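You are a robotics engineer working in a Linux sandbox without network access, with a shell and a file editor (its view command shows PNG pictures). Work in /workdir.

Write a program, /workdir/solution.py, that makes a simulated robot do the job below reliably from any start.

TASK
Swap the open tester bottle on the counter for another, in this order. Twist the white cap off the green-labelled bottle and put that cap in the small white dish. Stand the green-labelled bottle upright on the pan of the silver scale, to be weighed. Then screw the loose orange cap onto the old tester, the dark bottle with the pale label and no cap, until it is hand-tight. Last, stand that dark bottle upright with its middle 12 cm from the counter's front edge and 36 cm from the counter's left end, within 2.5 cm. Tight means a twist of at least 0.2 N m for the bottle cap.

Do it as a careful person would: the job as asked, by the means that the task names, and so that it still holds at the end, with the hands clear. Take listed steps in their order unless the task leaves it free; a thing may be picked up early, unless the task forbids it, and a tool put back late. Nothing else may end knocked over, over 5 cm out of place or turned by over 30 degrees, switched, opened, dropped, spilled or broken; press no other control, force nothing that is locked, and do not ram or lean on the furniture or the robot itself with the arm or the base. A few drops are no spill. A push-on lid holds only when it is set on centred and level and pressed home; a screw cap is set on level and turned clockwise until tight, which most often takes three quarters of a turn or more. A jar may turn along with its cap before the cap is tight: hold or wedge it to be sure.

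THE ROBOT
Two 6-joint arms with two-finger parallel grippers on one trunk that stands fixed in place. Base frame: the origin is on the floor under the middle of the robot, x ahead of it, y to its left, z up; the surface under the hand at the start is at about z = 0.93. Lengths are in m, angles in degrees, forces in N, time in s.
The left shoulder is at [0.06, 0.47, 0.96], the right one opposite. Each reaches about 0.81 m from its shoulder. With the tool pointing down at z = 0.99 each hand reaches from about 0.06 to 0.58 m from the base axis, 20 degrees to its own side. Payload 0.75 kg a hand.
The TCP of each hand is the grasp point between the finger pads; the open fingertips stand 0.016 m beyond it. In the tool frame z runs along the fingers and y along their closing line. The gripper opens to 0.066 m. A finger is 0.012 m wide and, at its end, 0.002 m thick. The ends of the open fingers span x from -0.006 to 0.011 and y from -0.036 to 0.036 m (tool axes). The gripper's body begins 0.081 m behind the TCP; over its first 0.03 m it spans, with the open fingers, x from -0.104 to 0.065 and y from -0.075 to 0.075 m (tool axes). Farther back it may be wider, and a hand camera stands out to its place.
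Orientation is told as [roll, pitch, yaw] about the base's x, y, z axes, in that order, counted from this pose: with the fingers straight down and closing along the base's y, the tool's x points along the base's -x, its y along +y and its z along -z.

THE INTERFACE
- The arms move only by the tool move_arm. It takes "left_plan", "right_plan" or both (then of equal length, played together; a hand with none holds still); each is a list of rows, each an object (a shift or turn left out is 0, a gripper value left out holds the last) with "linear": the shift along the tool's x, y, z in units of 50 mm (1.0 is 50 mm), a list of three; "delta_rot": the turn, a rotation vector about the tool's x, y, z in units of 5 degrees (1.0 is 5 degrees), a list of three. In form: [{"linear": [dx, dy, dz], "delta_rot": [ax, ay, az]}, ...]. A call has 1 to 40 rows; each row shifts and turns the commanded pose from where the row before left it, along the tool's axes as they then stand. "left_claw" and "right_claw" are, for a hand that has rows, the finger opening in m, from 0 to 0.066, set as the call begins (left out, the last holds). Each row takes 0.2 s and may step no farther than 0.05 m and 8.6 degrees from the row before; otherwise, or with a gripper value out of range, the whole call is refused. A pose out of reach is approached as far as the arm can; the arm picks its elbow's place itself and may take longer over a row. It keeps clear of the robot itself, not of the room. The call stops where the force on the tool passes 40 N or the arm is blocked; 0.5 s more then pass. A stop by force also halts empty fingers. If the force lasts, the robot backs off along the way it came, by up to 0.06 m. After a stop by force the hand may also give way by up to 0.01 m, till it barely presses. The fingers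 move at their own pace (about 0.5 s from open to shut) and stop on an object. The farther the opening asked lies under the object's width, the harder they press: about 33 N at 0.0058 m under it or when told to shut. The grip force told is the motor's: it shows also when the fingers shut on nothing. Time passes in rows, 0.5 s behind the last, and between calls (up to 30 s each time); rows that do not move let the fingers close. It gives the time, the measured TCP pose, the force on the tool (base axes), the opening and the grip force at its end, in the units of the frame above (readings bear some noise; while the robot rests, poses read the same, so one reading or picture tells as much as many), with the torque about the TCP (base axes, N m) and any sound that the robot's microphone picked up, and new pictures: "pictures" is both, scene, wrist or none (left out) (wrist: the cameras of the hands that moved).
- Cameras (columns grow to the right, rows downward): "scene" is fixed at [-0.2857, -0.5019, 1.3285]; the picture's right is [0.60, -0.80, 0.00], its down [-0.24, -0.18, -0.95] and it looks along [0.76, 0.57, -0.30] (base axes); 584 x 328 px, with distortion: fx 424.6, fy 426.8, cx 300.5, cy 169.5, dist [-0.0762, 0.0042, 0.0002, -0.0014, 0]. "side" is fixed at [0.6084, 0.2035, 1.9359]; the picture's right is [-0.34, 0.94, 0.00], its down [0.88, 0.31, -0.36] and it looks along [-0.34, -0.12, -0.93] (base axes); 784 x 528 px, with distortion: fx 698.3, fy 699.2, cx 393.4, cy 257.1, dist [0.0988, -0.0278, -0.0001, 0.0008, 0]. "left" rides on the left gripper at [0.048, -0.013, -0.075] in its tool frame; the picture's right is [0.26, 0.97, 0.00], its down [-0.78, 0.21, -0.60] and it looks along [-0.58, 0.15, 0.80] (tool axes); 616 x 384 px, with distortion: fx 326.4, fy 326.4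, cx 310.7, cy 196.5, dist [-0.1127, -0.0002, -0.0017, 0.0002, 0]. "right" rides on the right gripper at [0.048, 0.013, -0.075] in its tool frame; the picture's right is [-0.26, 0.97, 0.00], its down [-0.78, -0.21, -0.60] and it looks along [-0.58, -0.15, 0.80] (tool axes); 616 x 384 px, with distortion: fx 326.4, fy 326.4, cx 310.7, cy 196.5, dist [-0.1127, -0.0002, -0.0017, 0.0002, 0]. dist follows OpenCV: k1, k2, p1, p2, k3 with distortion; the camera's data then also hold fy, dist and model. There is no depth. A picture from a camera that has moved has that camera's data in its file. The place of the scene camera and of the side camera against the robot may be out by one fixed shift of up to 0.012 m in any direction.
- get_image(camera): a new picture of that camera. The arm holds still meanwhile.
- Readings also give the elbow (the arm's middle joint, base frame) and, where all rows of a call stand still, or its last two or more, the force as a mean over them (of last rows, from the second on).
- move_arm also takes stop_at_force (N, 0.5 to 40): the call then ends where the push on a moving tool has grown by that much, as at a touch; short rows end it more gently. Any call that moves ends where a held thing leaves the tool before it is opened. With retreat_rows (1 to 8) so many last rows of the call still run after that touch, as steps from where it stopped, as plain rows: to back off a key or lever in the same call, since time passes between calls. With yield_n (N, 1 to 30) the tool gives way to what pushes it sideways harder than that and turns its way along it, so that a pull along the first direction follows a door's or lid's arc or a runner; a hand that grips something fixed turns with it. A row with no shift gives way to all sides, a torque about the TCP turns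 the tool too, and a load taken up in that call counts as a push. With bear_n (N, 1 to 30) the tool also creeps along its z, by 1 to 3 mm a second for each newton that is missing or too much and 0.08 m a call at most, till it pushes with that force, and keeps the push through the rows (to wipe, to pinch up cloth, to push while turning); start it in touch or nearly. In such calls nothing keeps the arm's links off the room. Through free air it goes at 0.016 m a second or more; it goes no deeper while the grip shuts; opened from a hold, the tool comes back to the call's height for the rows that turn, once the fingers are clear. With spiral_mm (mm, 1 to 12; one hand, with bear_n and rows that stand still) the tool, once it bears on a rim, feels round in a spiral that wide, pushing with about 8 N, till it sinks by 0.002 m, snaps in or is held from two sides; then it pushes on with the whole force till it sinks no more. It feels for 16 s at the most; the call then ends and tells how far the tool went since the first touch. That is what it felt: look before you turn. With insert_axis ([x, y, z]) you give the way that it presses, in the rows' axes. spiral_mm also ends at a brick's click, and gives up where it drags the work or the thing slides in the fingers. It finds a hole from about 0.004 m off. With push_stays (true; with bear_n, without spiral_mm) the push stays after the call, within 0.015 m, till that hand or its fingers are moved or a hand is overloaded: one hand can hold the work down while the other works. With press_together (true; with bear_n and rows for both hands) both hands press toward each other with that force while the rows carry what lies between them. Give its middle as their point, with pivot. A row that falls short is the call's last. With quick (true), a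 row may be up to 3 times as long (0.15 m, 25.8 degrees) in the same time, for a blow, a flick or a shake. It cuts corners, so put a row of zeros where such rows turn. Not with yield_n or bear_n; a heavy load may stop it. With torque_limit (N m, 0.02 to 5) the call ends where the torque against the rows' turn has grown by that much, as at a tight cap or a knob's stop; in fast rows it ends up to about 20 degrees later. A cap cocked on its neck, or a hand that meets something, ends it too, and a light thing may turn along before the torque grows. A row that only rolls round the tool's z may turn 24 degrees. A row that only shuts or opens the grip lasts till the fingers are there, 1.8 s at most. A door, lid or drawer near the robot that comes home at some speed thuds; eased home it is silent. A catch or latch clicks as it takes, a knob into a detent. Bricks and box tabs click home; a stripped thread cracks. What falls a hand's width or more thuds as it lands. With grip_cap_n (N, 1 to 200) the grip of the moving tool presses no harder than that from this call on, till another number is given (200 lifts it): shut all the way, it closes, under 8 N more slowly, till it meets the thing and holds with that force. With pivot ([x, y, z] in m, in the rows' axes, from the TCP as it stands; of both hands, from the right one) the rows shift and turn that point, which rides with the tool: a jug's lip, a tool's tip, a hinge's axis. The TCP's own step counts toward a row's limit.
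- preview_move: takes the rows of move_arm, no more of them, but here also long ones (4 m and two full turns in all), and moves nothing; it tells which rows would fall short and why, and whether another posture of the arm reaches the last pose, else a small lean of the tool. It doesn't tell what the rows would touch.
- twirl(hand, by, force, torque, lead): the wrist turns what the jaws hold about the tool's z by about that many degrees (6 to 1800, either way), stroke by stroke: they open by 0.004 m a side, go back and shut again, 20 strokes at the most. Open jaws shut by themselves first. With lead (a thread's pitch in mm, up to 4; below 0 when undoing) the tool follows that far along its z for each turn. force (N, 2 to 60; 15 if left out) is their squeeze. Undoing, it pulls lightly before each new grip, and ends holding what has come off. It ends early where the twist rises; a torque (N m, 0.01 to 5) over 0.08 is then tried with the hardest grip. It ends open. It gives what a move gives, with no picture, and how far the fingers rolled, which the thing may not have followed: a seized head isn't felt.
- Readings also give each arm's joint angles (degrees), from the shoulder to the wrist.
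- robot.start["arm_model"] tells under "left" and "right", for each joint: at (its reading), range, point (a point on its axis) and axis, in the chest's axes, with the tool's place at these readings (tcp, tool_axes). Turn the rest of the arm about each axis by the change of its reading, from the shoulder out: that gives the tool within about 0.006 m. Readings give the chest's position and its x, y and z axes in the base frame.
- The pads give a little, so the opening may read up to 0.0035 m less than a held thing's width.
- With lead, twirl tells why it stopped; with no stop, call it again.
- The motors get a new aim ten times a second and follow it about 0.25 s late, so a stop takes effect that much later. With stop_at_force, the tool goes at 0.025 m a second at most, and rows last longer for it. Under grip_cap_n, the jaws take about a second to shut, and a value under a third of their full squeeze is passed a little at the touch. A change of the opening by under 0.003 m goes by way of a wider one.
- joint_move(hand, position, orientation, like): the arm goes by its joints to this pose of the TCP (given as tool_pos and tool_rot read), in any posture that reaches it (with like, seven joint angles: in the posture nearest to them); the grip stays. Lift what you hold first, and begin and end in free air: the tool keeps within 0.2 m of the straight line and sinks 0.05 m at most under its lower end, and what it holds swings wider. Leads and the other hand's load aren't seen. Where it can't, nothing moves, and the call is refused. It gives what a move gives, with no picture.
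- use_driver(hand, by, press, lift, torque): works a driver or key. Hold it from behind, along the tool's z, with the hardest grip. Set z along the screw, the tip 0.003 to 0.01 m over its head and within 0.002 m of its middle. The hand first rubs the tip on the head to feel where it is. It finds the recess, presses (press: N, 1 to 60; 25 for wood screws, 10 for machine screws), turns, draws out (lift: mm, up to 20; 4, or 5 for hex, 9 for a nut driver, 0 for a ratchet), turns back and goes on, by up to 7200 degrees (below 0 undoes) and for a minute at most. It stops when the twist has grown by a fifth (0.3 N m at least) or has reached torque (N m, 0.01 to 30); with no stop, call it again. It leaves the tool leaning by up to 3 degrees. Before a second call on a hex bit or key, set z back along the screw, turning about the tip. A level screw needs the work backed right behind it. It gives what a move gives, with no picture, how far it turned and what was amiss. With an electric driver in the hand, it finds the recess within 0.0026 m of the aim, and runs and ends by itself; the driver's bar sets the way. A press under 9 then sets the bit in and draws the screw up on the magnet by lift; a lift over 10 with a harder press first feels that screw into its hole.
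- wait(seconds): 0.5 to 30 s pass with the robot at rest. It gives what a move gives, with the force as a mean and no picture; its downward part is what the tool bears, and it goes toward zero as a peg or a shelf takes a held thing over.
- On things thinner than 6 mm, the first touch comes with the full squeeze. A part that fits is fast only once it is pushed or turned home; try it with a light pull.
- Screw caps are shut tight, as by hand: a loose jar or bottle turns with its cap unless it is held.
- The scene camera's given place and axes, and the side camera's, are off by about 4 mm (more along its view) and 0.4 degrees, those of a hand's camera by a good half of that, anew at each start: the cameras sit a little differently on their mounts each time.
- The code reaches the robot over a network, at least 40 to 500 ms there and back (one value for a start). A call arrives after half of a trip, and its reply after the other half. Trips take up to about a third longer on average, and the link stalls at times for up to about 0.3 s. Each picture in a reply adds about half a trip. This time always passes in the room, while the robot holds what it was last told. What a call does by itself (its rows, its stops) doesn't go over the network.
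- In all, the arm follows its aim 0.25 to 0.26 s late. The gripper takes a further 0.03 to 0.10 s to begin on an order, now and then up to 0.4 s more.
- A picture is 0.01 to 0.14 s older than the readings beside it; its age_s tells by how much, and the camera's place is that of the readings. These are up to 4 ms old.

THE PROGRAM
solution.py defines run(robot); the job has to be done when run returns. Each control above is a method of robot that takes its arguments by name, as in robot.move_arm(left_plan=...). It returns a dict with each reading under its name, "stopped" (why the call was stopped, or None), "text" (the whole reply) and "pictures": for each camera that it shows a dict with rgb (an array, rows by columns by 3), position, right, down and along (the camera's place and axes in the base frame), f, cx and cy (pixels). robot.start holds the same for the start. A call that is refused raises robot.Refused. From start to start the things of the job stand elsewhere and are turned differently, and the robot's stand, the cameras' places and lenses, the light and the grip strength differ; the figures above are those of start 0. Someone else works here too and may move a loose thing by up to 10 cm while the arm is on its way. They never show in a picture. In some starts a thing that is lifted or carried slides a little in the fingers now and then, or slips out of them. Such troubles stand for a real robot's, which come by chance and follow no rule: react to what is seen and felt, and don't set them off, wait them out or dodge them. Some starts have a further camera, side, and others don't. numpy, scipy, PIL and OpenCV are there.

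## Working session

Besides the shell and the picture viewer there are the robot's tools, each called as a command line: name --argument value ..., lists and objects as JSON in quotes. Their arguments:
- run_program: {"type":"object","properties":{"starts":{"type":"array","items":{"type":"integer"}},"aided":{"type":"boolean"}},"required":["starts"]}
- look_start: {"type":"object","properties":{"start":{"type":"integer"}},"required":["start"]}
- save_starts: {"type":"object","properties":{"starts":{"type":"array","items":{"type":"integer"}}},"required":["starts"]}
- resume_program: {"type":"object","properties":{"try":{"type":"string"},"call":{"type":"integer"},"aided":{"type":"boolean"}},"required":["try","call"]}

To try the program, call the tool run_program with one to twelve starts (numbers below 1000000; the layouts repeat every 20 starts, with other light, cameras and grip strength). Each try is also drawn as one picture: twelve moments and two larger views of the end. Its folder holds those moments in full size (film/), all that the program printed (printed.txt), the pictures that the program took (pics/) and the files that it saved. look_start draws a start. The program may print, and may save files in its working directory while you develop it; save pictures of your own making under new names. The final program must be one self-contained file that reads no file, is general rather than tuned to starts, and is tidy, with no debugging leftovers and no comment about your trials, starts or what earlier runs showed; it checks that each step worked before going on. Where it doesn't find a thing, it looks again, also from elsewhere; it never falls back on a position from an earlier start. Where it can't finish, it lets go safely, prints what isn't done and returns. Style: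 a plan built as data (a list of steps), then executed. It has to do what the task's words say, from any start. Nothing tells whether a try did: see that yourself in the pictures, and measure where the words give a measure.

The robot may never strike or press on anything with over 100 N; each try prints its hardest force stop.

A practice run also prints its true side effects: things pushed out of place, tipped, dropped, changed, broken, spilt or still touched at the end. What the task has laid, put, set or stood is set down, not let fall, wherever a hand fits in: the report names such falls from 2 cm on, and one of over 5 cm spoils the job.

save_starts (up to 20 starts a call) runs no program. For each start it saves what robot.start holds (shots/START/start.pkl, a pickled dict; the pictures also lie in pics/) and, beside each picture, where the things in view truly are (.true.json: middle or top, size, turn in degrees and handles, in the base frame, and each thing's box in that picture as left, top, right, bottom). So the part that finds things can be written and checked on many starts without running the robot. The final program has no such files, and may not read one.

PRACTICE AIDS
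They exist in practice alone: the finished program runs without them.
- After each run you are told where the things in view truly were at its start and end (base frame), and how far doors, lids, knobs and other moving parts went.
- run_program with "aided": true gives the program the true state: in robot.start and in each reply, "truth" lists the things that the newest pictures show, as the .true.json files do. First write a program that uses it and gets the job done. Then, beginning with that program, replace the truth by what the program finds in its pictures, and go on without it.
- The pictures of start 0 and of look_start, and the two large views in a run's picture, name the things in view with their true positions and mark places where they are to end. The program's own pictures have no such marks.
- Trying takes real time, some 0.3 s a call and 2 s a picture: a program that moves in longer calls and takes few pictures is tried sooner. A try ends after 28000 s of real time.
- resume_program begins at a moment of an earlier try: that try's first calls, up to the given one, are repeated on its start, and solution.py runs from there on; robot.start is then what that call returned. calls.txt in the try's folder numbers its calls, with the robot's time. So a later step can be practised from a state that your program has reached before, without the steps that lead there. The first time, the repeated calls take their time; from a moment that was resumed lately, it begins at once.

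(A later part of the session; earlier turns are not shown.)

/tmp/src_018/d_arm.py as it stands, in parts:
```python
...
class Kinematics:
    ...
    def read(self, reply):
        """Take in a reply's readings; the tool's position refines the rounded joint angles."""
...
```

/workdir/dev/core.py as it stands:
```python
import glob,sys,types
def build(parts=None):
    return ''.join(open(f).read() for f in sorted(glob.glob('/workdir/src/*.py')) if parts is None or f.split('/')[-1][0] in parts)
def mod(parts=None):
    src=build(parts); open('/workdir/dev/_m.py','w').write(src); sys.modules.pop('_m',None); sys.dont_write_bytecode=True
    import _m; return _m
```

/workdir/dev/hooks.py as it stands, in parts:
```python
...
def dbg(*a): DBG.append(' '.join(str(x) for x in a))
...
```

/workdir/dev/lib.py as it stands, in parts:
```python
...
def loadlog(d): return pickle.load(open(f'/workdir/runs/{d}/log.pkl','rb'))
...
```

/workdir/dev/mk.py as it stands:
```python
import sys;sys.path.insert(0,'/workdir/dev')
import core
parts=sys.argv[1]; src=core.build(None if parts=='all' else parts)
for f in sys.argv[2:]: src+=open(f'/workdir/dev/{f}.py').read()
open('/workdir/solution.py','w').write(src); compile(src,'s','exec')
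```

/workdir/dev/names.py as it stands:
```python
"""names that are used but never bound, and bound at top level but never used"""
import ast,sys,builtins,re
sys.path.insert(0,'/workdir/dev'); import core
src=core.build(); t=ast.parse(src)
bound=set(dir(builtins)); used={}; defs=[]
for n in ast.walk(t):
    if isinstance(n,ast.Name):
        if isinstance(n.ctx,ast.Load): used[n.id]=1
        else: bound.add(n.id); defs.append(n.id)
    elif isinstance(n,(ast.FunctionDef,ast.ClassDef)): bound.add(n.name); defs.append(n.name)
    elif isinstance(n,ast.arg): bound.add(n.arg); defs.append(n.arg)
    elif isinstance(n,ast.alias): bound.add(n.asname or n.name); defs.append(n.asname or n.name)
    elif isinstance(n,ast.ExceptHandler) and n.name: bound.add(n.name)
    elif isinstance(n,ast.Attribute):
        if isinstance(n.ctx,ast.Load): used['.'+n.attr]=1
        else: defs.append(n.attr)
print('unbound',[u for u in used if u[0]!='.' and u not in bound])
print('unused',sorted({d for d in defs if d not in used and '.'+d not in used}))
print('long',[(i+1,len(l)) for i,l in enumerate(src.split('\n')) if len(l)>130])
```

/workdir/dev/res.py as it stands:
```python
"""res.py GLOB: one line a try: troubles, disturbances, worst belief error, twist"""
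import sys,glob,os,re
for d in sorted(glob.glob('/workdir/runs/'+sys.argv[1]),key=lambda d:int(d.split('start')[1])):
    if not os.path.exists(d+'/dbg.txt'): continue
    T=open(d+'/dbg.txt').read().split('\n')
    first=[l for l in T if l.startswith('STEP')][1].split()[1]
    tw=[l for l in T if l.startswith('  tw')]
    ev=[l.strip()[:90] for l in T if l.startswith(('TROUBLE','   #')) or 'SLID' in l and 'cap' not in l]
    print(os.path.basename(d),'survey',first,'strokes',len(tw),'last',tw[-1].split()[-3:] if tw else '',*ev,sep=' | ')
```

run_program --starts '[50,51,52,53,54,55,56,57,58,59]' --aided true

```text
start 50: the program ran to its end; ended at 501 s after 262 calls; force stops 0; side effects: none; picture: runs/018_start50/film.png
truly, at the start (base frame, m): spirulina bottle middle [0.5, -0.11, 0.974], turned -90.0 degrees; bottle cap middle [0.5, -0.11, 1.013], turned -90.0 degrees; sample dish middle [0.425, -0.279, 0.947], turned 137.0 degrees; scale pan top [0.548, 0.07, 0.948], turned -90.0 degrees; lutein bottle middle [0.61, -0.15, 0.979], turned -90.0 degrees; stocking counter top [0.66, -0.552, 0.93], turned -90.0 degrees; scale tare button middle [0.444, 0.015, 0.949], slid to -0.0 (shut 0.0, open 0.002); bottle cap middle [0.62, -0.26, 0.936], turned -90.0 degrees; scale middle [0.53, 0.07, 0.939], turned -90.0 degrees; bottle cap middle [0.595, -0.5, 1.036], turned -30.0 degrees
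truly, at the end (base frame, m): spirulina bottle middle [0.547, 0.067, 0.992], turned -52.0 degrees; bottle cap middle [0.425, -0.279, 0.946], turned 146.0 degrees; sample dish middle [0.425, -0.279, 0.947], turned 137.0 degrees; scale pan top [0.548, 0.07, 0.948], turned -90.0 degrees; lutein bottle middle [0.398, -0.152, 0.979], turned -63.0 degrees; stocking counter top [0.66, -0.552, 0.93], turned -90.0 degrees; bottle cap middle [0.398, -0.152, 1.025], turned 148.0 degrees; bottle cap middle [0.595, -0.5, 1.036], turned -30.0 degrees; collagen bottle middle [0.595, -0.5, 0.987], turned -30.0 degrees; scale tare button middle [0.444, 0.015, 0.949], slid to -0.0 (shut 0.0, open 0.002); scale middle [0.53, 0.07, 0.939], turned -90.0 degrees; bottle cap middle [0.61, -0.63, 1.016], turned -15.0 degrees; bottle cap middle [0.72, -0.38, 1.008], turned -80.0 degrees
truly, parts that move: scale tare button slides from 0 (shut) to 2 (open) mm: -0 at the start, -0 to -0 on the way, -0 at the end; spray bottle trigger turns from 0 (shut) to 20 (open) degrees: -0 at the start, -0 to -0 on the way, -0 at the end; printer power switch turns from -12 (shut) to 12 (open) degrees: 12 at the start, 12 to 12 on the way, 12 at the end; print button slides from 0 (shut) to 3 (open) mm: -0 at the start, -0 to -0 on the way, -0 at the end; cards drawer slides from 0 (shut) to 400 (open) mm: 0 at the start, 0 to 0 on the way, 0 at the end
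Done.
calls 263 pics 59 cpu 48

start 51: the program ran to its end; ended at 459 s after 272 calls; force stops 0; side effects: none; picture: runs/018_start51/film.png
truly, at the start (base frame, m): spirulina bottle middle [0.45, -0.16, 0.974], turned -90.0 degrees; bottle cap middle [0.45, -0.16, 1.013], turned -90.0 degrees; sample dish middle [0.508, -0.41, 0.947], turned 1.0 degrees; scale pan top [0.498, 0.02, 0.948], turned -90.0 degrees; lutein bottle middle [0.571, -0.198, 0.979], turned 162.0 degrees; stocking counter top [0.61, -0.602, 0.93], turned -90.0 degrees; bottle cap middle [0.545, -0.55, 1.036], turned -30.0 degrees; bottle cap middle [0.57, -0.31, 0.936], turned -90.0 degrees; collagen bottle middle [0.545, -0.55, 0.987], turned -30.0 degrees; scale tare button middle [0.394, -0.035, 0.949], slid to -0.0 (shut 0.0, open 0.002); bottle cap middle [0.675, -0.28, 1.008], turned 66.0 degrees; bottle cap middle [0.67, -0.43, 1.008], turned -80.0 degrees; sample bottle middle [0.675, -0.28, 0.971], turned 66.0 degrees; sample bottle middle [0.67, -0.43, 0.971], turned -80.0 degrees; bottle cap middle [0.64, -0.59, 1.008], turned 40.0 degrees; bottle cap middle [0.56, -0.68, 1.016], turned -15.0 degrees
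truly, at the end (base frame, m): spirulina bottle middle [0.498, 0.019, 0.992], turned -49.0 degrees; bottle cap middle [0.507, -0.411, 0.946], turned 159.0 degrees; sample dish middle [0.508, -0.41, 0.947], turned 1.0 degrees; scale pan top [0.498, 0.02, 0.948], turned -90.0 degrees; lutein bottle middle [0.346, -0.202, 0.979], turned -168.0 degrees; stocking counter top [0.61, -0.602, 0.93], turned -90.0 degrees; bottle cap middle [0.346, -0.202, 1.025], turned 154.0 degrees; bottle cap middle [0.545, -0.55, 1.036], turned -30.0 degrees; collagen bottle middle [0.545, -0.55, 0.987], turned -30.0 degrees; scale tare button middle [0.394, -0.035, 0.949], slid to -0.0 (shut 0.0, open 0.002); bottle cap middle [0.67, -0.43, 1.008], turned -80.0 degrees; bottle cap middle [0.675, -0.28, 1.008], turned 66.0 degrees; sample bottle middle [0.67, -0.43, 0.971], turned -80.0 degrees; sample bottle middle [0.675, -0.28, 0.971], turned 66.0 degrees; bottle cap middle [0.56, -0.68, 1.016], turned -15.0 degrees; bottle cap middle [0.64, -0.59, 1.008], turned 40.0 degrees
truly, parts that move: scale tare button slides from 0 (shut) to 2 (open) mm: -0 at the start, -0 to -0 on the way, -0 at the end; spray bottle trigger turns from 0 (shut) to 20 (open) degrees: -0 at the start, -0 to -0 on the way, -0 at the end; printer power switch turns from -12 (shut) to 12 (open) degrees: 12 at the start, 12 to 12 on the way, 12 at the end; print button slides from 0 (shut) to 3 (open) mm: -0 at the start, -0 to -0 on the way, -0 at the end; cards drawer slides from 0 (shut) to 400 (open) mm: 0 at the start, 0 to 0 on the way, 0 at the end
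Done.
calls 273 pics 59 cpu 50

start 52: the program ran to its end; ended at 508 s after 279 calls; force stops 0; side effects: none; picture: runs/018_start52/film.png
truly, at the start (base frame, m): spirulina bottle middle [0.45, -0.11, 0.974], turned -90.0 degrees; bottle cap middle [0.45, -0.11, 1.013], turned -90.0 degrees; sample dish middle [0.432, -0.268, 0.947], turned 120.0 degrees; scale pan top [0.498, 0.07, 0.948], turned -90.0 degrees; lutein bottle middle [0.576, -0.131, 0.979], turned 166.0 degrees; stocking counter top [0.61, -0.552, 0.93], turned -90.0 degrees; scale tare button middle [0.394, 0.015, 0.949], slid to -0.0 (shut 0.0, open 0.002); bottle cap middle [0.57, -0.26, 0.936], turned -90.0 degrees; scale middle [0.48, 0.07, 0.939], turned -90.0 degrees; bottle cap middle [0.545, -0.5, 1.036], turned -30.0 degrees; bottle cap middle [0.675, -0.23, 1.008], turned 66.0 degrees; collagen bottle middle [0.545, -0.5, 0.987], turned -30.0 degrees; sample bottle middle [0.675, -0.23, 0.971], turned 66.0 degrees
truly, at the end (base frame, m): spirulina bottle middle [0.497, 0.069, 0.992], turned -50.0 degrees; bottle cap middle [0.434, -0.268, 0.946], turned 149.0 degrees; sample dish middle [0.432, -0.268, 0.947], turned 120.0 degrees; scale pan top [0.498, 0.07, 0.948], turned -90.0 degrees; lutein bottle middle [0.35, -0.15, 0.979], turned -167.0 degrees; stocking counter top [0.61, -0.552, 0.93], turned -90.0 degrees; bottle cap middle [0.35, -0.15, 1.025], turned 152.0 degrees; bottle cap middle [0.545, -0.5, 1.036], turned -30.0 degrees; collagen bottle middle [0.545, -0.5, 0.987], turned -30.0 degrees; scale middle [0.48, 0.07, 0.939], turned -90.0 degrees; bottle cap middle [0.56, -0.63, 1.016], turned -15.0 degrees; bottle cap middle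 [0.67, -0.38, 1.008], turned -80.0 degrees; scale tare button middle [0.394, 0.015, 0.949], slid to -0.0 (shut 0.0, open 0.002); bottle cap middle [0.64, -0.54, 1.008], turned 40.0 degrees; sample bottle middle [0.67, -0.38, 0.971], turned -80.0 degrees; calcium bottle middle [0.56, -0.63, 0.976], turned -15.0 degrees
truly, parts that move: scale tare button slides from 0 (shut) to 2 (open) mm: -0 at the start, -0 to -0 on the way, -0 at the end; spray bottle trigger turns from 0 (shut) to 20 (open) degrees: -0 at the start, -0 to -0 on the way, -0 at the end; printer power switch turns from -12 (shut) to 12 (open) degrees: 12 at the start, 12 to 12 on the way, 12 at the end; print button slides from 0 (shut) to 3 (open) mm: -0 at the start, -0 to -0 on the way, -0 at the end; cards drawer slides from 0 (shut) to 400 (open) mm: 0 at the start, 0 to 0 on the way, 0 at the end; printer lid turns from 0 (shut) to 105 (open) degrees: -0 at the start, -0 to -0 on the way, -0 at the end
Done.
calls 280 pics 59 cpu 52

start 53: the program ran to its end; ended at 457 s after 271 calls; force stops 0; side effects: none; picture: runs/018_start53/film.png
truly, at the start (base frame, m): spirulina bottle middle [0.45, -0.06, 0.974], turned -90.0 degrees; bottle cap middle [0.45, -0.06, 1.013], turned -90.0 degrees; sample dish middle [0.524, -0.325, 0.947], turned 94.0 degrees; scale pan top [0.498, 0.12, 0.948], turned -90.0 degrees; lutein bottle middle [0.547, -0.087, 0.979], turned 67.0 degrees; stocking counter top [0.61, -0.502, 0.93], turned -90.0 degrees; scale tare button middle [0.394, 0.065, 0.949], slid to -0.0 (shut 0.0, open 0.002); bottle cap middle [0.57, -0.21, 0.936], turned -90.0 degrees; bottle cap middle [0.545, -0.45, 1.036], turned -30.0 degrees; collagen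 bottle middle [0.545, -0.45, 0.987], turned -30.0 degrees; bottle cap middle [0.675, -0.18, 1.008], turned 66.0 degrees; bottle cap middle [0.67, -0.33, 1.008], turned -80.0 degrees; sample bottle middle [0.675, -0.18, 0.971], turned 66.0 degrees; scale middle [0.48, 0.12, 0.939], turned -90.0 degrees
truly, at the end (base frame, m): spirulina bottle middle [0.5, 0.12, 0.992], turned -62.0 degrees; bottle cap middle [0.525, -0.326, 0.946], turned 147.0 degrees; sample dish middle [0.524, -0.325, 0.947], turned 94.0 degrees; scale pan top [0.498, 0.12, 0.948], turned -90.0 degrees; lutein bottle middle [0.351, -0.1, 0.979], turned 91.0 degrees; stocking counter top [0.61, -0.502, 0.93], turned -90.0 degrees; bottle cap middle [0.545, -0.45, 1.036], turned -30.0 degrees; bottle cap middle [0.351, -0.1, 1.024], turned 141.0 degrees; collagen bottle middle [0.545, -0.45, 0.987], turned -30.0 degrees; scale middle [0.48, 0.12, 0.939], turned -90.0 degrees; scale tare button middle [0.394, 0.065, 0.949], slid to -0.0 (shut 0.0, open 0.002); bottle cap middle [0.56, -0.58, 1.016], turned -15.0 degrees; calcium bottle middle [0.56, -0.58, 0.976], turned -15.0 degrees; bottle cap middle [0.64, -0.49, 1.008], turned 40.0 degrees; bottle cap middle [0.67, -0.33, 1.008], turned -80.0 degrees; vitamin bottle middle [0.64, -0.49, 0.971], turned 40.0 degrees
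truly, parts that move: scale tare button slides from 0 (shut) to 2 (open) mm: -0 at the start, -0 to -0 on the way, -0 at the end; spray bottle trigger turns from 0 (shut) to 20 (open) degrees: -0 at the start, -0 to -0 on the way, -0 at the end; printer power switch turns from -12 (shut) to 12 (open) degrees: 12 at the start, 12 to 12 on the way, 12 at the end; print button slides from 0 (shut) to 3 (open) mm: -0 at the start, -0 to -0 on the way, -0 at the end; cards drawer slides from 0 (shut) to 400 (open) mm: 0 at the start, 0 to 0 on the way, 0 at the end; printer lid turns from 0 (shut) to 105 (open) degrees: -0 at the start, -0 to -0 on the way, -0 at the end
Done.
calls 272 pics 61 cpu 51

start 54: the program ran to its end; ended at 568 s after 265 calls; force stops 0; side effects: none; picture: runs/018_start54/film.png
truly, at the start (base frame, m): spirulina bottle middle [0.45, -0.11, 0.974], turned -90.0 degrees; bottle cap middle [0.45, -0.11, 1.013], turned -90.0 degrees; sample dish middle [0.424, -0.284, 0.947], turned -83.0 degrees; scale pan top [0.498, 0.07, 0.948], turned -90.0 degrees; lutein bottle middle [0.545, -0.149, 0.979], turned -51.0 degrees; stocking counter top [0.61, -0.552, 0.93], turned -90.0 degrees; scale tare button middle [0.394, 0.015, 0.949], slid to -0.0 (shut 0.0, open 0.002); bottle cap middle [0.57, -0.26, 0.936], turned -90.0 degrees; scale middle [0.48, 0.07, 0.939], turned -90.0 degrees; bottle cap middle [0.545, -0.5, 1.036], turned -30.0 degrees; bottle cap middle [0.675, -0.23, 1.008], turned 66.0 degrees; collagen bottle middle [0.545, -0.5, 0.987], turned -30.0 degrees; sample bottle middle [0.675, -0.23, 0.971], turned 66.0 degrees; bottle cap middle [0.67, -0.38, 1.008], turned -80.0 degrees
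truly, at the end (base frame, m): spirulina bottle middle [0.501, 0.069, 0.992], turned -50.0 degrees; bottle cap middle [0.427, -0.283, 0.946], turned 147.0 degrees; sample dish middle [0.424, -0.284, 0.947], turned -83.0 degrees; scale pan top [0.498, 0.07, 0.948], turned -90.0 degrees; lutein bottle middle [0.35, -0.149, 0.979], turned -26.0 degrees; stocking counter top [0.61, -0.552, 0.93], turned -90.0 degrees; bottle cap middle [0.35, -0.149, 1.025], turned 150.0 degrees; bottle cap middle [0.545, -0.5, 1.036], turned -30.0 degrees; collagen bottle middle [0.545, -0.5, 0.987], turned -30.0 degrees; bottle cap middle [0.67, -0.38, 1.008], turned -80.0 degrees; bottle cap middle [0.56, -0.63, 1.016], turned -15.0 degrees; scale middle [0.48, 0.07, 0.939], turned -90.0 degrees; bottle cap middle [0.64, -0.54, 1.008], turned 40.0 degrees; scale tare button middle [0.394, 0.015, 0.949], slid to -0.0 (shut 0.0, open 0.002); sample bottle middle [0.67, -0.38, 0.971], turned -80.0 degrees; calcium bottle middle [0.56, -0.63, 0.976], turned -15.0 degrees
truly, parts that move: scale tare button slides from 0 (shut) to 2 (open) mm: -0 at the start, -0 to -0 on the way, -0 at the end; spray bottle trigger turns from 0 (shut) to 20 (open) degrees: -0 at the start, -0 to -0 on the way, -0 at the end; printer power switch turns from -12 (shut) to 12 (open) degrees: 12 at the start, 12 to 12 on the way, 12 at the end; print button slides from 0 (shut) to 3 (open) mm: -0 at the start, -0 to -0 on the way, -0 at the end; cards drawer slides from 0 (shut) to 400 (open) mm: 0 at the start, 0 to 0 on the way, 0 at the end
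Done.
calls 266 pics 59 cpu 51

start 55: the program ran to its end; ended at 485 s after 278 calls; force stops 0; side effects: none; picture: runs/018_start55/film.png
truly, at the start (base frame, m): spirulina bottle middle [0.45, -0.16, 0.974], turned -90.0 degrees; bottle cap middle [0.45, -0.16, 1.013], turned -90.0 degrees; sample dish middle [0.483, -0.403, 0.947], turned -81.0 degrees; scale pan top [0.498, 0.02, 0.948], turned -90.0 degrees; lutein bottle middle [0.576, -0.202, 0.979], turned -139.0 degrees; stocking counter top [0.61, -0.602, 0.93], turned -90.0 degrees; bottle cap middle [0.545, -0.55, 1.036], turned -30.0 degrees; bottle cap middle [0.57, -0.31, 0.936], turned -90.0 degrees; collagen bottle middle [0.545, -0.55, 0.987], turned -30.0 degrees; scale tare button middle [0.394, -0.035, 0.949], slid to -0.0 (shut 0.0, open 0.002); bottle cap middle [0.67, -0.43, 1.008], turned -80.0 degrees; bottle cap middle [0.675, -0.28, 1.008], turned 66.0 degrees; sample bottle middle [0.67, -0.43, 0.971], turned -80.0 degrees; sample bottle middle [0.675, -0.28, 0.971], turned 66.0 degrees; bottle cap middle [0.64, -0.59, 1.008], turned 40.0 degrees; bottle cap middle [0.56, -0.68, 1.016], turned -15.0 degrees
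truly, at the end (base frame, m): spirulina bottle middle [0.497, 0.018, 0.992], turned -50.0 degrees; bottle cap middle [0.484, -0.404, 0.946], turned 133.0 degrees; sample dish middle [0.483, -0.403, 0.947], turned -81.0 degrees; scale pan top [0.498, 0.02, 0.948], turned -90.0 degrees; lutein bottle middle [0.351, -0.2, 0.979], turned -108.0 degrees; stocking counter top [0.61, -0.602, 0.93], turned -90.0 degrees; bottle cap middle [0.351, -0.2, 1.025], turned 152.0 degrees; bottle cap middle [0.545, -0.55, 1.036], turned -30.0 degrees; collagen bottle middle [0.545, -0.55, 0.987], turned -30.0 degrees; scale tare button middle [0.394, -0.035, 0.949], slid to -0.0 (shut 0.0, open 0.002); bottle cap middle [0.67, -0.43, 1.008], turned -80.0 degrees; bottle cap middle [0.675, -0.28, 1.008], turned 66.0 degrees; sample bottle middle [0.67, -0.43, 0.971], turned -80.0 degrees; sample bottle middle [0.675, -0.28, 0.971], turned 66.0 degrees; bottle cap middle [0.56, -0.68, 1.016], turned -15.0 degrees; scale middle [0.48, 0.02, 0.939], turned -90.0 degrees
truly, parts that move: scale tare button slides from 0 (shut) to 2 (open) mm: -0 at the start, -0 to -0 on the way, -0 at the end; spray bottle trigger turns from 0 (shut) to 20 (open) degrees: -0 at the start, -0 to -0 on the way, -0 at the end; printer power switch turns from -12 (shut) to 12 (open) degrees: 12 at the start, 12 to 12 on the way, 12 at the end; print button slides from 0 (shut) to 3 (open) mm: -0 at the start, -0 to -0 on the way, -0 at the end; cards drawer slides from 0 (shut) to 400 (open) mm: 0 at the start, 0 to 0 on the way, 0 at the end
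Done.
calls 279 pics 59 cpu 51

start 56: the program ran to its end; ended at 455 s after 270 calls; force stops 0; side effects: none; picture: runs/018_start56/film.png
truly, at the start (base frame, m): spirulina bottle middle [0.45, -0.16, 0.974], turned -90.0 degrees; bottle cap middle [0.45, -0.16, 1.013], turned -90.0 degrees; sample dish middle [0.329, -0.362, 0.947], turned -2.0 degrees; scale pan top [0.498, 0.02, 0.948], turned -90.0 degrees; lutein bottle middle [0.567, -0.185, 0.979], turned -58.0 degrees; stocking counter top [0.61, -0.602, 0.93], turned -90.0 degrees; bottle cap middle [0.57, -0.31, 0.936], turned -90.0 degrees; scale tare button middle [0.394, -0.035, 0.949], slid to -0.0 (shut 0.0, open 0.002); bottle cap middle [0.545, -0.55, 1.036], turned -30.0 degrees; collagen bottle middle [0.545, -0.55, 0.987], turned -30.0 degrees; bottle cap middle [0.675, -0.28, 1.008], turned 66.0 degrees; bottle cap middle [0.67, -0.43, 1.008], turned -80.0 degrees; sample bottle middle [0.675, -0.28, 0.971], turned 66.0 degrees; scale middle [0.48, 0.02, 0.939], turned -90.0 degrees; sample bottle middle [0.67, -0.43, 0.971], turned -80.0 degrees
truly, at the end (base frame, m): spirulina bottle middle [0.499, 0.02, 0.992], turned -48.0 degrees; bottle cap middle [0.33, -0.361, 0.946], turned 175.0 degrees; sample dish middle [0.329, -0.362, 0.947], turned -2.0 degrees; scale pan top [0.498, 0.02, 0.948], turned -90.0 degrees; lutein bottle middle [0.351, -0.201, 0.979], turned -27.0 degrees; stocking counter top [0.61, -0.602, 0.93], turned -90.0 degrees; bottle cap middle [0.351, -0.201, 1.025], turned 152.0 degrees; bottle cap middle [0.545, -0.55, 1.036], turned -30.0 degrees; collagen bottle middle [0.545, -0.55, 0.987], turned -30.0 degrees; scale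 tare button middle [0.394, -0.035, 0.949], slid to -0.0 (shut 0.0, open 0.002); bottle cap middle [0.67, -0.43, 1.008], turned -80.0 degrees; bottle cap middle [0.675, -0.28, 1.008], turned 66.0 degrees; sample bottle middle [0.67, -0.43, 0.971], turned -80.0 degrees; sample bottle middle [0.675, -0.28, 0.971], turned 66.0 degrees; bottle cap middle [0.56, -0.68, 1.016], turned -15.0 degrees; bottle cap middle [0.64, -0.59, 1.008], turned 40.0 degrees
truly, parts that move: scale tare button slides from 0 (shut) to 2 (open) mm: -0 at the start, -0 to -0 on the way, -0 at the end; spray bottle trigger turns from 0 (shut) to 20 (open) degrees: -0 at the start, -0 to -0 on the way, -0 at the end; printer power switch turns from -12 (shut) to 12 (open) degrees: 12 at the start, 12 to 12 on the way, 12 at the end; print button slides from 0 (shut) to 3 (open) mm: -0 at the start, -0 to -0 on the way, -0 at the end; cards drawer slides from 0 (shut) to 400 (open) mm: 0 at the start, 0 to 0 on the way, 0 at the end; printer lid turns from 0 (shut) to 105 (open) degrees: -0 at the start, -0 to -0 on the way, -0 at the end
Done.
calls 271 pics 59 cpu 49

start 57: the program ran to its end; ended at 517 s after 267 calls; force stops 0; side effects: none; picture: runs/018_start57/film.png
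truly, at the start (base frame, m): spirulina bottle middle [0.45, -0.16, 0.974], turned -90.0 degrees; bottle cap middle [0.45, -0.16, 1.013], turned -90.0 degrees; sample dish middle [0.458, -0.432, 0.947], turned -91.0 degrees; scale pan top [0.498, 0.02, 0.948], turned -90.0 degrees; lutein bottle middle [0.578, -0.194, 0.979], turned -45.0 degrees; stocking counter top [0.61, -0.602, 0.93], turned -90.0 degrees; bottle cap middle [0.545, -0.55, 1.036], turned -30.0 degrees; bottle cap middle [0.57, -0.31, 0.936], turned -90.0 degrees; collagen bottle middle [0.545, -0.55, 0.987], turned -30.0 degrees; scale tare button middle [0.394, -0.035, 0.949], slid to -0.0 (shut 0.0, open 0.002); bottle cap middle [0.67, -0.43, 1.008], turned -80.0 degrees; bottle cap middle [0.675, -0.28, 1.008], turned 66.0 degrees; sample bottle middle [0.67, -0.43, 0.971], turned -80.0 degrees; sample bottle middle [0.675, -0.28, 0.971], turned 66.0 degrees
truly, at the end (base frame, m): spirulina bottle middle [0.499, 0.019, 0.992], turned -49.0 degrees; bottle cap middle [0.459, -0.432, 0.946], turned 126.0 degrees; sample dish middle [0.458, -0.432, 0.947], turned -91.0 degrees; scale pan top [0.498, 0.02, 0.948], turned -90.0 degrees; lutein bottle middle [0.35, -0.201, 0.979], turned -14.0 degrees; stocking counter top [0.61, -0.602, 0.93], turned -90.0 degrees; bottle cap middle [0.35, -0.201, 1.025], turned 154.0 degrees; bottle cap middle [0.545, -0.55, 1.036], turned -30.0 degrees; collagen bottle middle [0.545, -0.55, 0.987], turned -30.0 degrees; scale tare button middle [0.394, -0.035, 0.949], slid to -0.0 (shut 0.0, open 0.002); bottle cap middle [0.67, -0.43, 1.008], turned -80.0 degrees; bottle cap middle [0.675, -0.28, 1.008], turned 66.0 degrees; sample bottle middle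 [0.67, -0.43, 0.971], turned -80.0 degrees; sample bottle middle [0.675, -0.28, 0.971], turned 66.0 degrees; bottle cap middle [0.56, -0.68, 1.016], turned -15.0 degrees; bottle cap middle [0.64, -0.59, 1.008], turned 40.0 degrees
truly, parts that move: scale tare button slides from 0 (shut) to 2 (open) mm: -0 at the start, -0 to -0 on the way, -0 at the end; spray bottle trigger turns from 0 (shut) to 20 (open) degrees: -0 at the start, -0 to -0 on the way, -0 at the end; printer power switch turns from -12 (shut) to 12 (open) degrees: 12 at the start, 12 to 12 on the way, 12 at the end; print button slides from 0 (shut) to 3 (open) mm: -0 at the start, -0 to -0 on the way, -0 at the end; cards drawer slides from 0 (shut) to 400 (open) mm: 0 at the start, 0 to 0 on the way, 0 at the end
Done.
calls 268 pics 59 cpu 51

start 58: the program ran to its end; ended at 518 s after 269 calls; force stops 0; side effects: none; picture: runs/018_start58/film.png
truly, at the start (base frame, m): spirulina bottle middle [0.45, -0.11, 0.974], turned -90.0 degrees; bottle cap middle [0.45, -0.11, 1.013], turned -90.0 degrees; sample dish middle [0.401, -0.332, 0.947], turned -144.0 degrees; scale pan top [0.498, 0.07, 0.948], turned -90.0 degrees; lutein bottle middle [0.57, -0.145, 0.979], turned 56.0 degrees; stocking counter top [0.61, -0.551, 0.93], turned -90.0 degrees; scale tare button middle [0.394, 0.015, 0.949], slid to -0.0 (shut 0.0, open 0.002); bottle cap middle [0.57, -0.26, 0.936], turned -90.0 degrees; bottle cap middle [0.545, -0.5, 1.036], turned -30.0 degrees; scale middle [0.48, 0.07, 0.939], turned -90.0 degrees; bottle cap middle [0.675, -0.23, 1.008], turned 66.0 degrees; collagen bottle middle [0.545, -0.5, 0.987], turned -30.0 degrees; sample bottle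 middle [0.675, -0.23, 0.971], turned 66.0 degrees
truly, at the end (base frame, m): spirulina bottle middle [0.5, 0.071, 0.992], turned -52.0 degrees; bottle cap middle [0.401, -0.332, 0.946], turned 141.0 degrees; sample dish middle [0.401, -0.332, 0.947], turned -144.0 degrees; scale pan top [0.498, 0.07, 0.948], turned -90.0 degrees; lutein bottle middle [0.351, -0.15, 0.979], turned 76.0 degrees; stocking counter top [0.61, -0.551, 0.93], turned -90.0 degrees; bottle cap middle [0.351, -0.15, 1.025], turned 150.0 degrees; bottle cap middle [0.545, -0.5, 1.036], turned -30.0 degrees; collagen bottle middle [0.545, -0.5, 0.987], turned -30.0 degrees; bottle cap middle [0.67, -0.38, 1.008], turned -80.0 degrees; bottle cap middle [0.56, -0.63, 1.016], turned -15.0 degrees; scale middle [0.48, 0.07, 0.939], turned -90.0 degrees; scale tare button middle [0.394, 0.015, 0.949], slid to -0.0 (shut 0.0, open 0.002); bottle cap middle [0.64, -0.54, 1.008], turned 40.0 degrees; sample bottle middle [0.67, -0.38, 0.971], turned -80.0 degrees; calcium bottle middle [0.56, -0.63, 0.976], turned -15.0 degrees
truly, parts that move: scale tare button slides from 0 (shut) to 2 (open) mm: -0 at the start, -0 to -0 on the way, -0 at the end; spray bottle trigger turns from 0 (shut) to 20 (open) degrees: -0 at the start, -0 to -0 on the way, -0 at the end; printer power switch turns from -12 (shut) to 12 (open) degrees: 12 at the start, 12 to 12 on the way, 12 at the end; print button slides from 0 (shut) to 3 (open) mm: -0 at the start, -0 to -0 on the way, -0 at the end; cards drawer slides from 0 (shut) to 400 (open) mm: 0 at the start, 0 to 0 on the way, 0 at the end; printer lid turns from 0 (shut) to 105 (open) degrees: -0 at the start, -0 to -0 on the way, -0 at the end
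Trouble with 'bring the dark bottle between the hands': the dark bottle is not where it was.
Done.
calls 270 pics 62 cpu 52

start 59: the program ran to its end; ended at 485 s after 274 calls; force stops 0; side effects: none; picture: runs/018_start59/film.png
truly, at the start (base frame, m): spirulina bottle middle [0.5, -0.11, 0.974], turned -90.0 degrees; bottle cap middle [0.5, -0.11, 1.013], turned -90.0 degrees; sample dish middle [0.453, -0.36, 0.947], turned 109.0 degrees; scale pan top [0.548, 0.07, 0.948], turned -90.0 degrees; lutein bottle middle [0.595, -0.13, 0.979], turned -22.0 degrees; stocking counter top [0.66, -0.551, 0.93], turned -90.0 degrees; scale tare button middle [0.444, 0.015, 0.949], slid to -0.0 (shut 0.0, open 0.002); bottle cap middle [0.62, -0.26, 0.936], turned -90.0 degrees; scale middle [0.53, 0.07, 0.939], turned -90.0 degrees; bottle cap middle [0.595, -0.5, 1.036], turned -30.0 degrees
truly, at the end (base frame, m): spirulina bottle middle [0.549, 0.07, 0.992], turned -53.0 degrees; bottle cap middle [0.455, -0.361, 0.946], turned 137.0 degrees; sample dish middle [0.453, -0.36, 0.947], turned 109.0 degrees; scale pan top [0.548, 0.07, 0.948], turned -90.0 degrees; lutein bottle middle [0.397, -0.152, 0.979], turned 3.0 degrees; stocking counter top [0.66, -0.551, 0.93], turned -90.0 degrees; bottle cap middle [0.397, -0.152, 1.025], turned 151.0 degrees; bottle cap middle [0.595, -0.5, 1.036], turned -30.0 degrees; collagen bottle middle [0.595, -0.5, 0.987], turned -30.0 degrees; scale tare button middle [0.444, 0.015, 0.949], slid to -0.0 (shut 0.0, open 0.002); scale middle [0.53, 0.07, 0.939], turned -90.0 degrees; bottle cap middle [0.61, -0.63, 1.016], turned -15.0 degrees; bottle cap middle [0.72, -0.38, 1.008],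 turned -80.0 degrees; calcium bottle middle [0.61, -0.63, 0.976], turned -15.0 degrees
truly, parts that move: scale tare button slides from 0 (shut) to 2 (open) mm: -0 at the start, -0 to -0 on the way, -0 at the end; spray bottle trigger turns from 0 (shut) to 20 (open) degrees: -0 at the start, -0 to -0 on the way, -0 at the end; printer power switch turns from -12 (shut) to 12 (open) degrees: 12 at the start, 12 to 12 on the way, 12 at the end; print button slides from 0 (shut) to 3 (open) mm: -0 at the start, -0 to -0 on the way, -0 at the end; cards drawer slides from 0 (shut) to 400 (open) mm: 0 at the start, 0 to 0 on the way, 0 at the end
Done.
calls 275 pics 59 cpu 50
```

```bash
cd /workdir; python3 dev/res.py '018_*' | cut -c1-220; python3 - <<'EOF'
import sys;sys.path.insert(0,'/workdir/dev')
import lib,numpy as np,re
for d in ['018_start50','018_start53','018_start55','017_start45','017_start47']:
    L=lib.loadlog(d); T=open(f'/workdir/runs/{d}/dbg.txt').read()
    end=int(re.findall(r'tightpic (\d+)',T)[-1]); arm='left' if d.endswith('47') else 'right'
    out=[]
    for i in range(end-9,end+3):
        r=L[i][2]; b=[t for t in r['truth'] if t['name']=='lutein bottle'][0]
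        c=[t for t in r['truth'] if t['name']=='bottle cap' and np.hypot(*np.subtract(t['centre'],b['centre'])[:2])<.01]
        k=[x for x in b if 'turn' in x or 'yaw' in x][0]
        out.append(f"w{r[arm+'_joint angles'][6]:.0f} m{r[arm+'_moment'][2]:.2f} b{b[k]:.0f} rel{(c[0][k]-b[k])%360 if c else -1:.0f}")
    print(d,' | '.join(out))
EOF
```

```text
018_start50 | survey | 37 | strokes | 2 | last | ['0.36', '0.37', '0.45']
018_start51 | survey | 37 | strokes | 2 | last | ['0.3', '0.39', '0.44']
018_start52 | survey | 37 | strokes | 2 | last | ['0.28', '0.39', '0.46']
018_start53 | survey | 37 | strokes | 2 | last | ['0.42', '0.42', '0.67'] | SLID green-labelled bottle [ -1.  -2. -17.] 0
018_start54 | survey | 37 | strokes | 2 | last | ['0.31', '0.36', '0.46']
018_start55 | survey | 37 | strokes | 2 | last | ['0.31', '0.41', '0.48']
018_start56 | survey | 37 | strokes | 2 | last | ['0.26', '0.36', '0.45']
018_start57 | survey | 37 | strokes | 2 | last | ['0.29', '0.4', '0.49']
018_start58 | survey | 37 | strokes | 2 | last | ['0.28', '0.31', '0.43'] | TROUBLE 136 the dark bottle is not where it was
018_start59 | survey | 37 | strokes | 2 | last | ['0.33', '0.41', '0.48'] | SLID dark bottle [ -1.  -1. -17.] 0
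018_start50 w67 m0.02 b-65 rel300 | w82 m0.08 b-65 rel285 | w97 m0.11 b-65 rel270 | w112 m0.12 b-65 rel254 | w128 m0.12 b-65 rel239 | w142 m0.24 b-65 rel225 | w147 m0.36 b-65 rel220 | w151 m0.37 b-65 rel216 | w156 m0.45 b-65 rel211 | w156 m0.49 b-65 rel211 | w158 m0.00 b-65 rel211 | w158 m-0.05 b-65 rel211
018_start53 w136 m0.11 b87 rel80 | w150 m0.28 b87 rel66 | w155 m0.39 b87 rel61 | w160 m0.42 b87 rel56 | w165 m0.42 b87 rel52 | w166 m0.07 b86 rel53 | w76 m-0.01 b86 rel53 | w76 m0.02 b86 rel52 | w79 m0.67 b86 rel50 | w79 m0.67 b86 rel50 | w81 m0.04 b86 rel50 | w81 m0.00 b86 rel50
018_start55 w75 m0.00 b-110 rel349 | w90 m0.11 b-110 rel334 | w105 m0.09 b-110 rel319 | w120 m0.08 b-110 rel304 | w135 m0.08 b-110 rel289 | w149 m0.24 b-109 rel274 | w154 m0.31 b-109 rel269 | w159 m0.41 b-109 rel264 | w164 m0.48 b-109 rel259 | w164 m0.47 b-109 rel259 | w165 m0.03 b-110 rel260 | w165 m-0.12 b-110 rel260
017_start45 w77 m-0.06 b4 rel224 | w77 m0.00 b4 rel224 | w77 m0.02 b4 rel224 | w93 m0.05 b4 rel208 | w107 m0.06 b4 rel193 | w122 m0.05 b4 rel178 | w137 m0.09 b4 rel163 | w151 m0.39 b4 rel149 | w156 m0.42 b4 rel144 | w156 m0.36 b4 rel144 | w158 m0.04 b4 rel145 | w158 m0.01 b4 rel145
017_start47 w167 m-0.04 b-15 rel74 | w153 m0.03 b-15 rel59 | w138 m0.06 b-15 rel44 | w123 m0.06 b-15 rel29 | w108 m0.08 b-15 rel14 | w93 m0.20 b-15 rel0 | w88 m0.32 b-15 rel355 | w84 m0.37 b-15 rel350 | w79 m0.41 b-15 rel345 | w79 m0.40 b-15 rel345 | w77 m0.02 b-15 rel346 | w77 m-0.04 b-15 rel346
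```

```bash
cd /workdir && python3 dev/mk.py all && python3 dev/names.py && grep -n -i -E "truth|pickle|open\(|debug|trial|start [0-9]|dbg|import " solution.py; wc solution.py; cp solution.py /tmp/clean_019.py
```

```text
unbound []
unused ['_', 'run']
long []
8:from dataclasses import dataclass, field, replace
9:from typing import Callable
11:import cv2
12:import numpy as np
13:from scipy.ndimage import binary_closing, distance_transform_edt, maximum_filter1d
14:from scipy.spatial.distance import cdist
15:from scipy.spatial.transform import Rotation
 1780 10006 85635 solution.py
```

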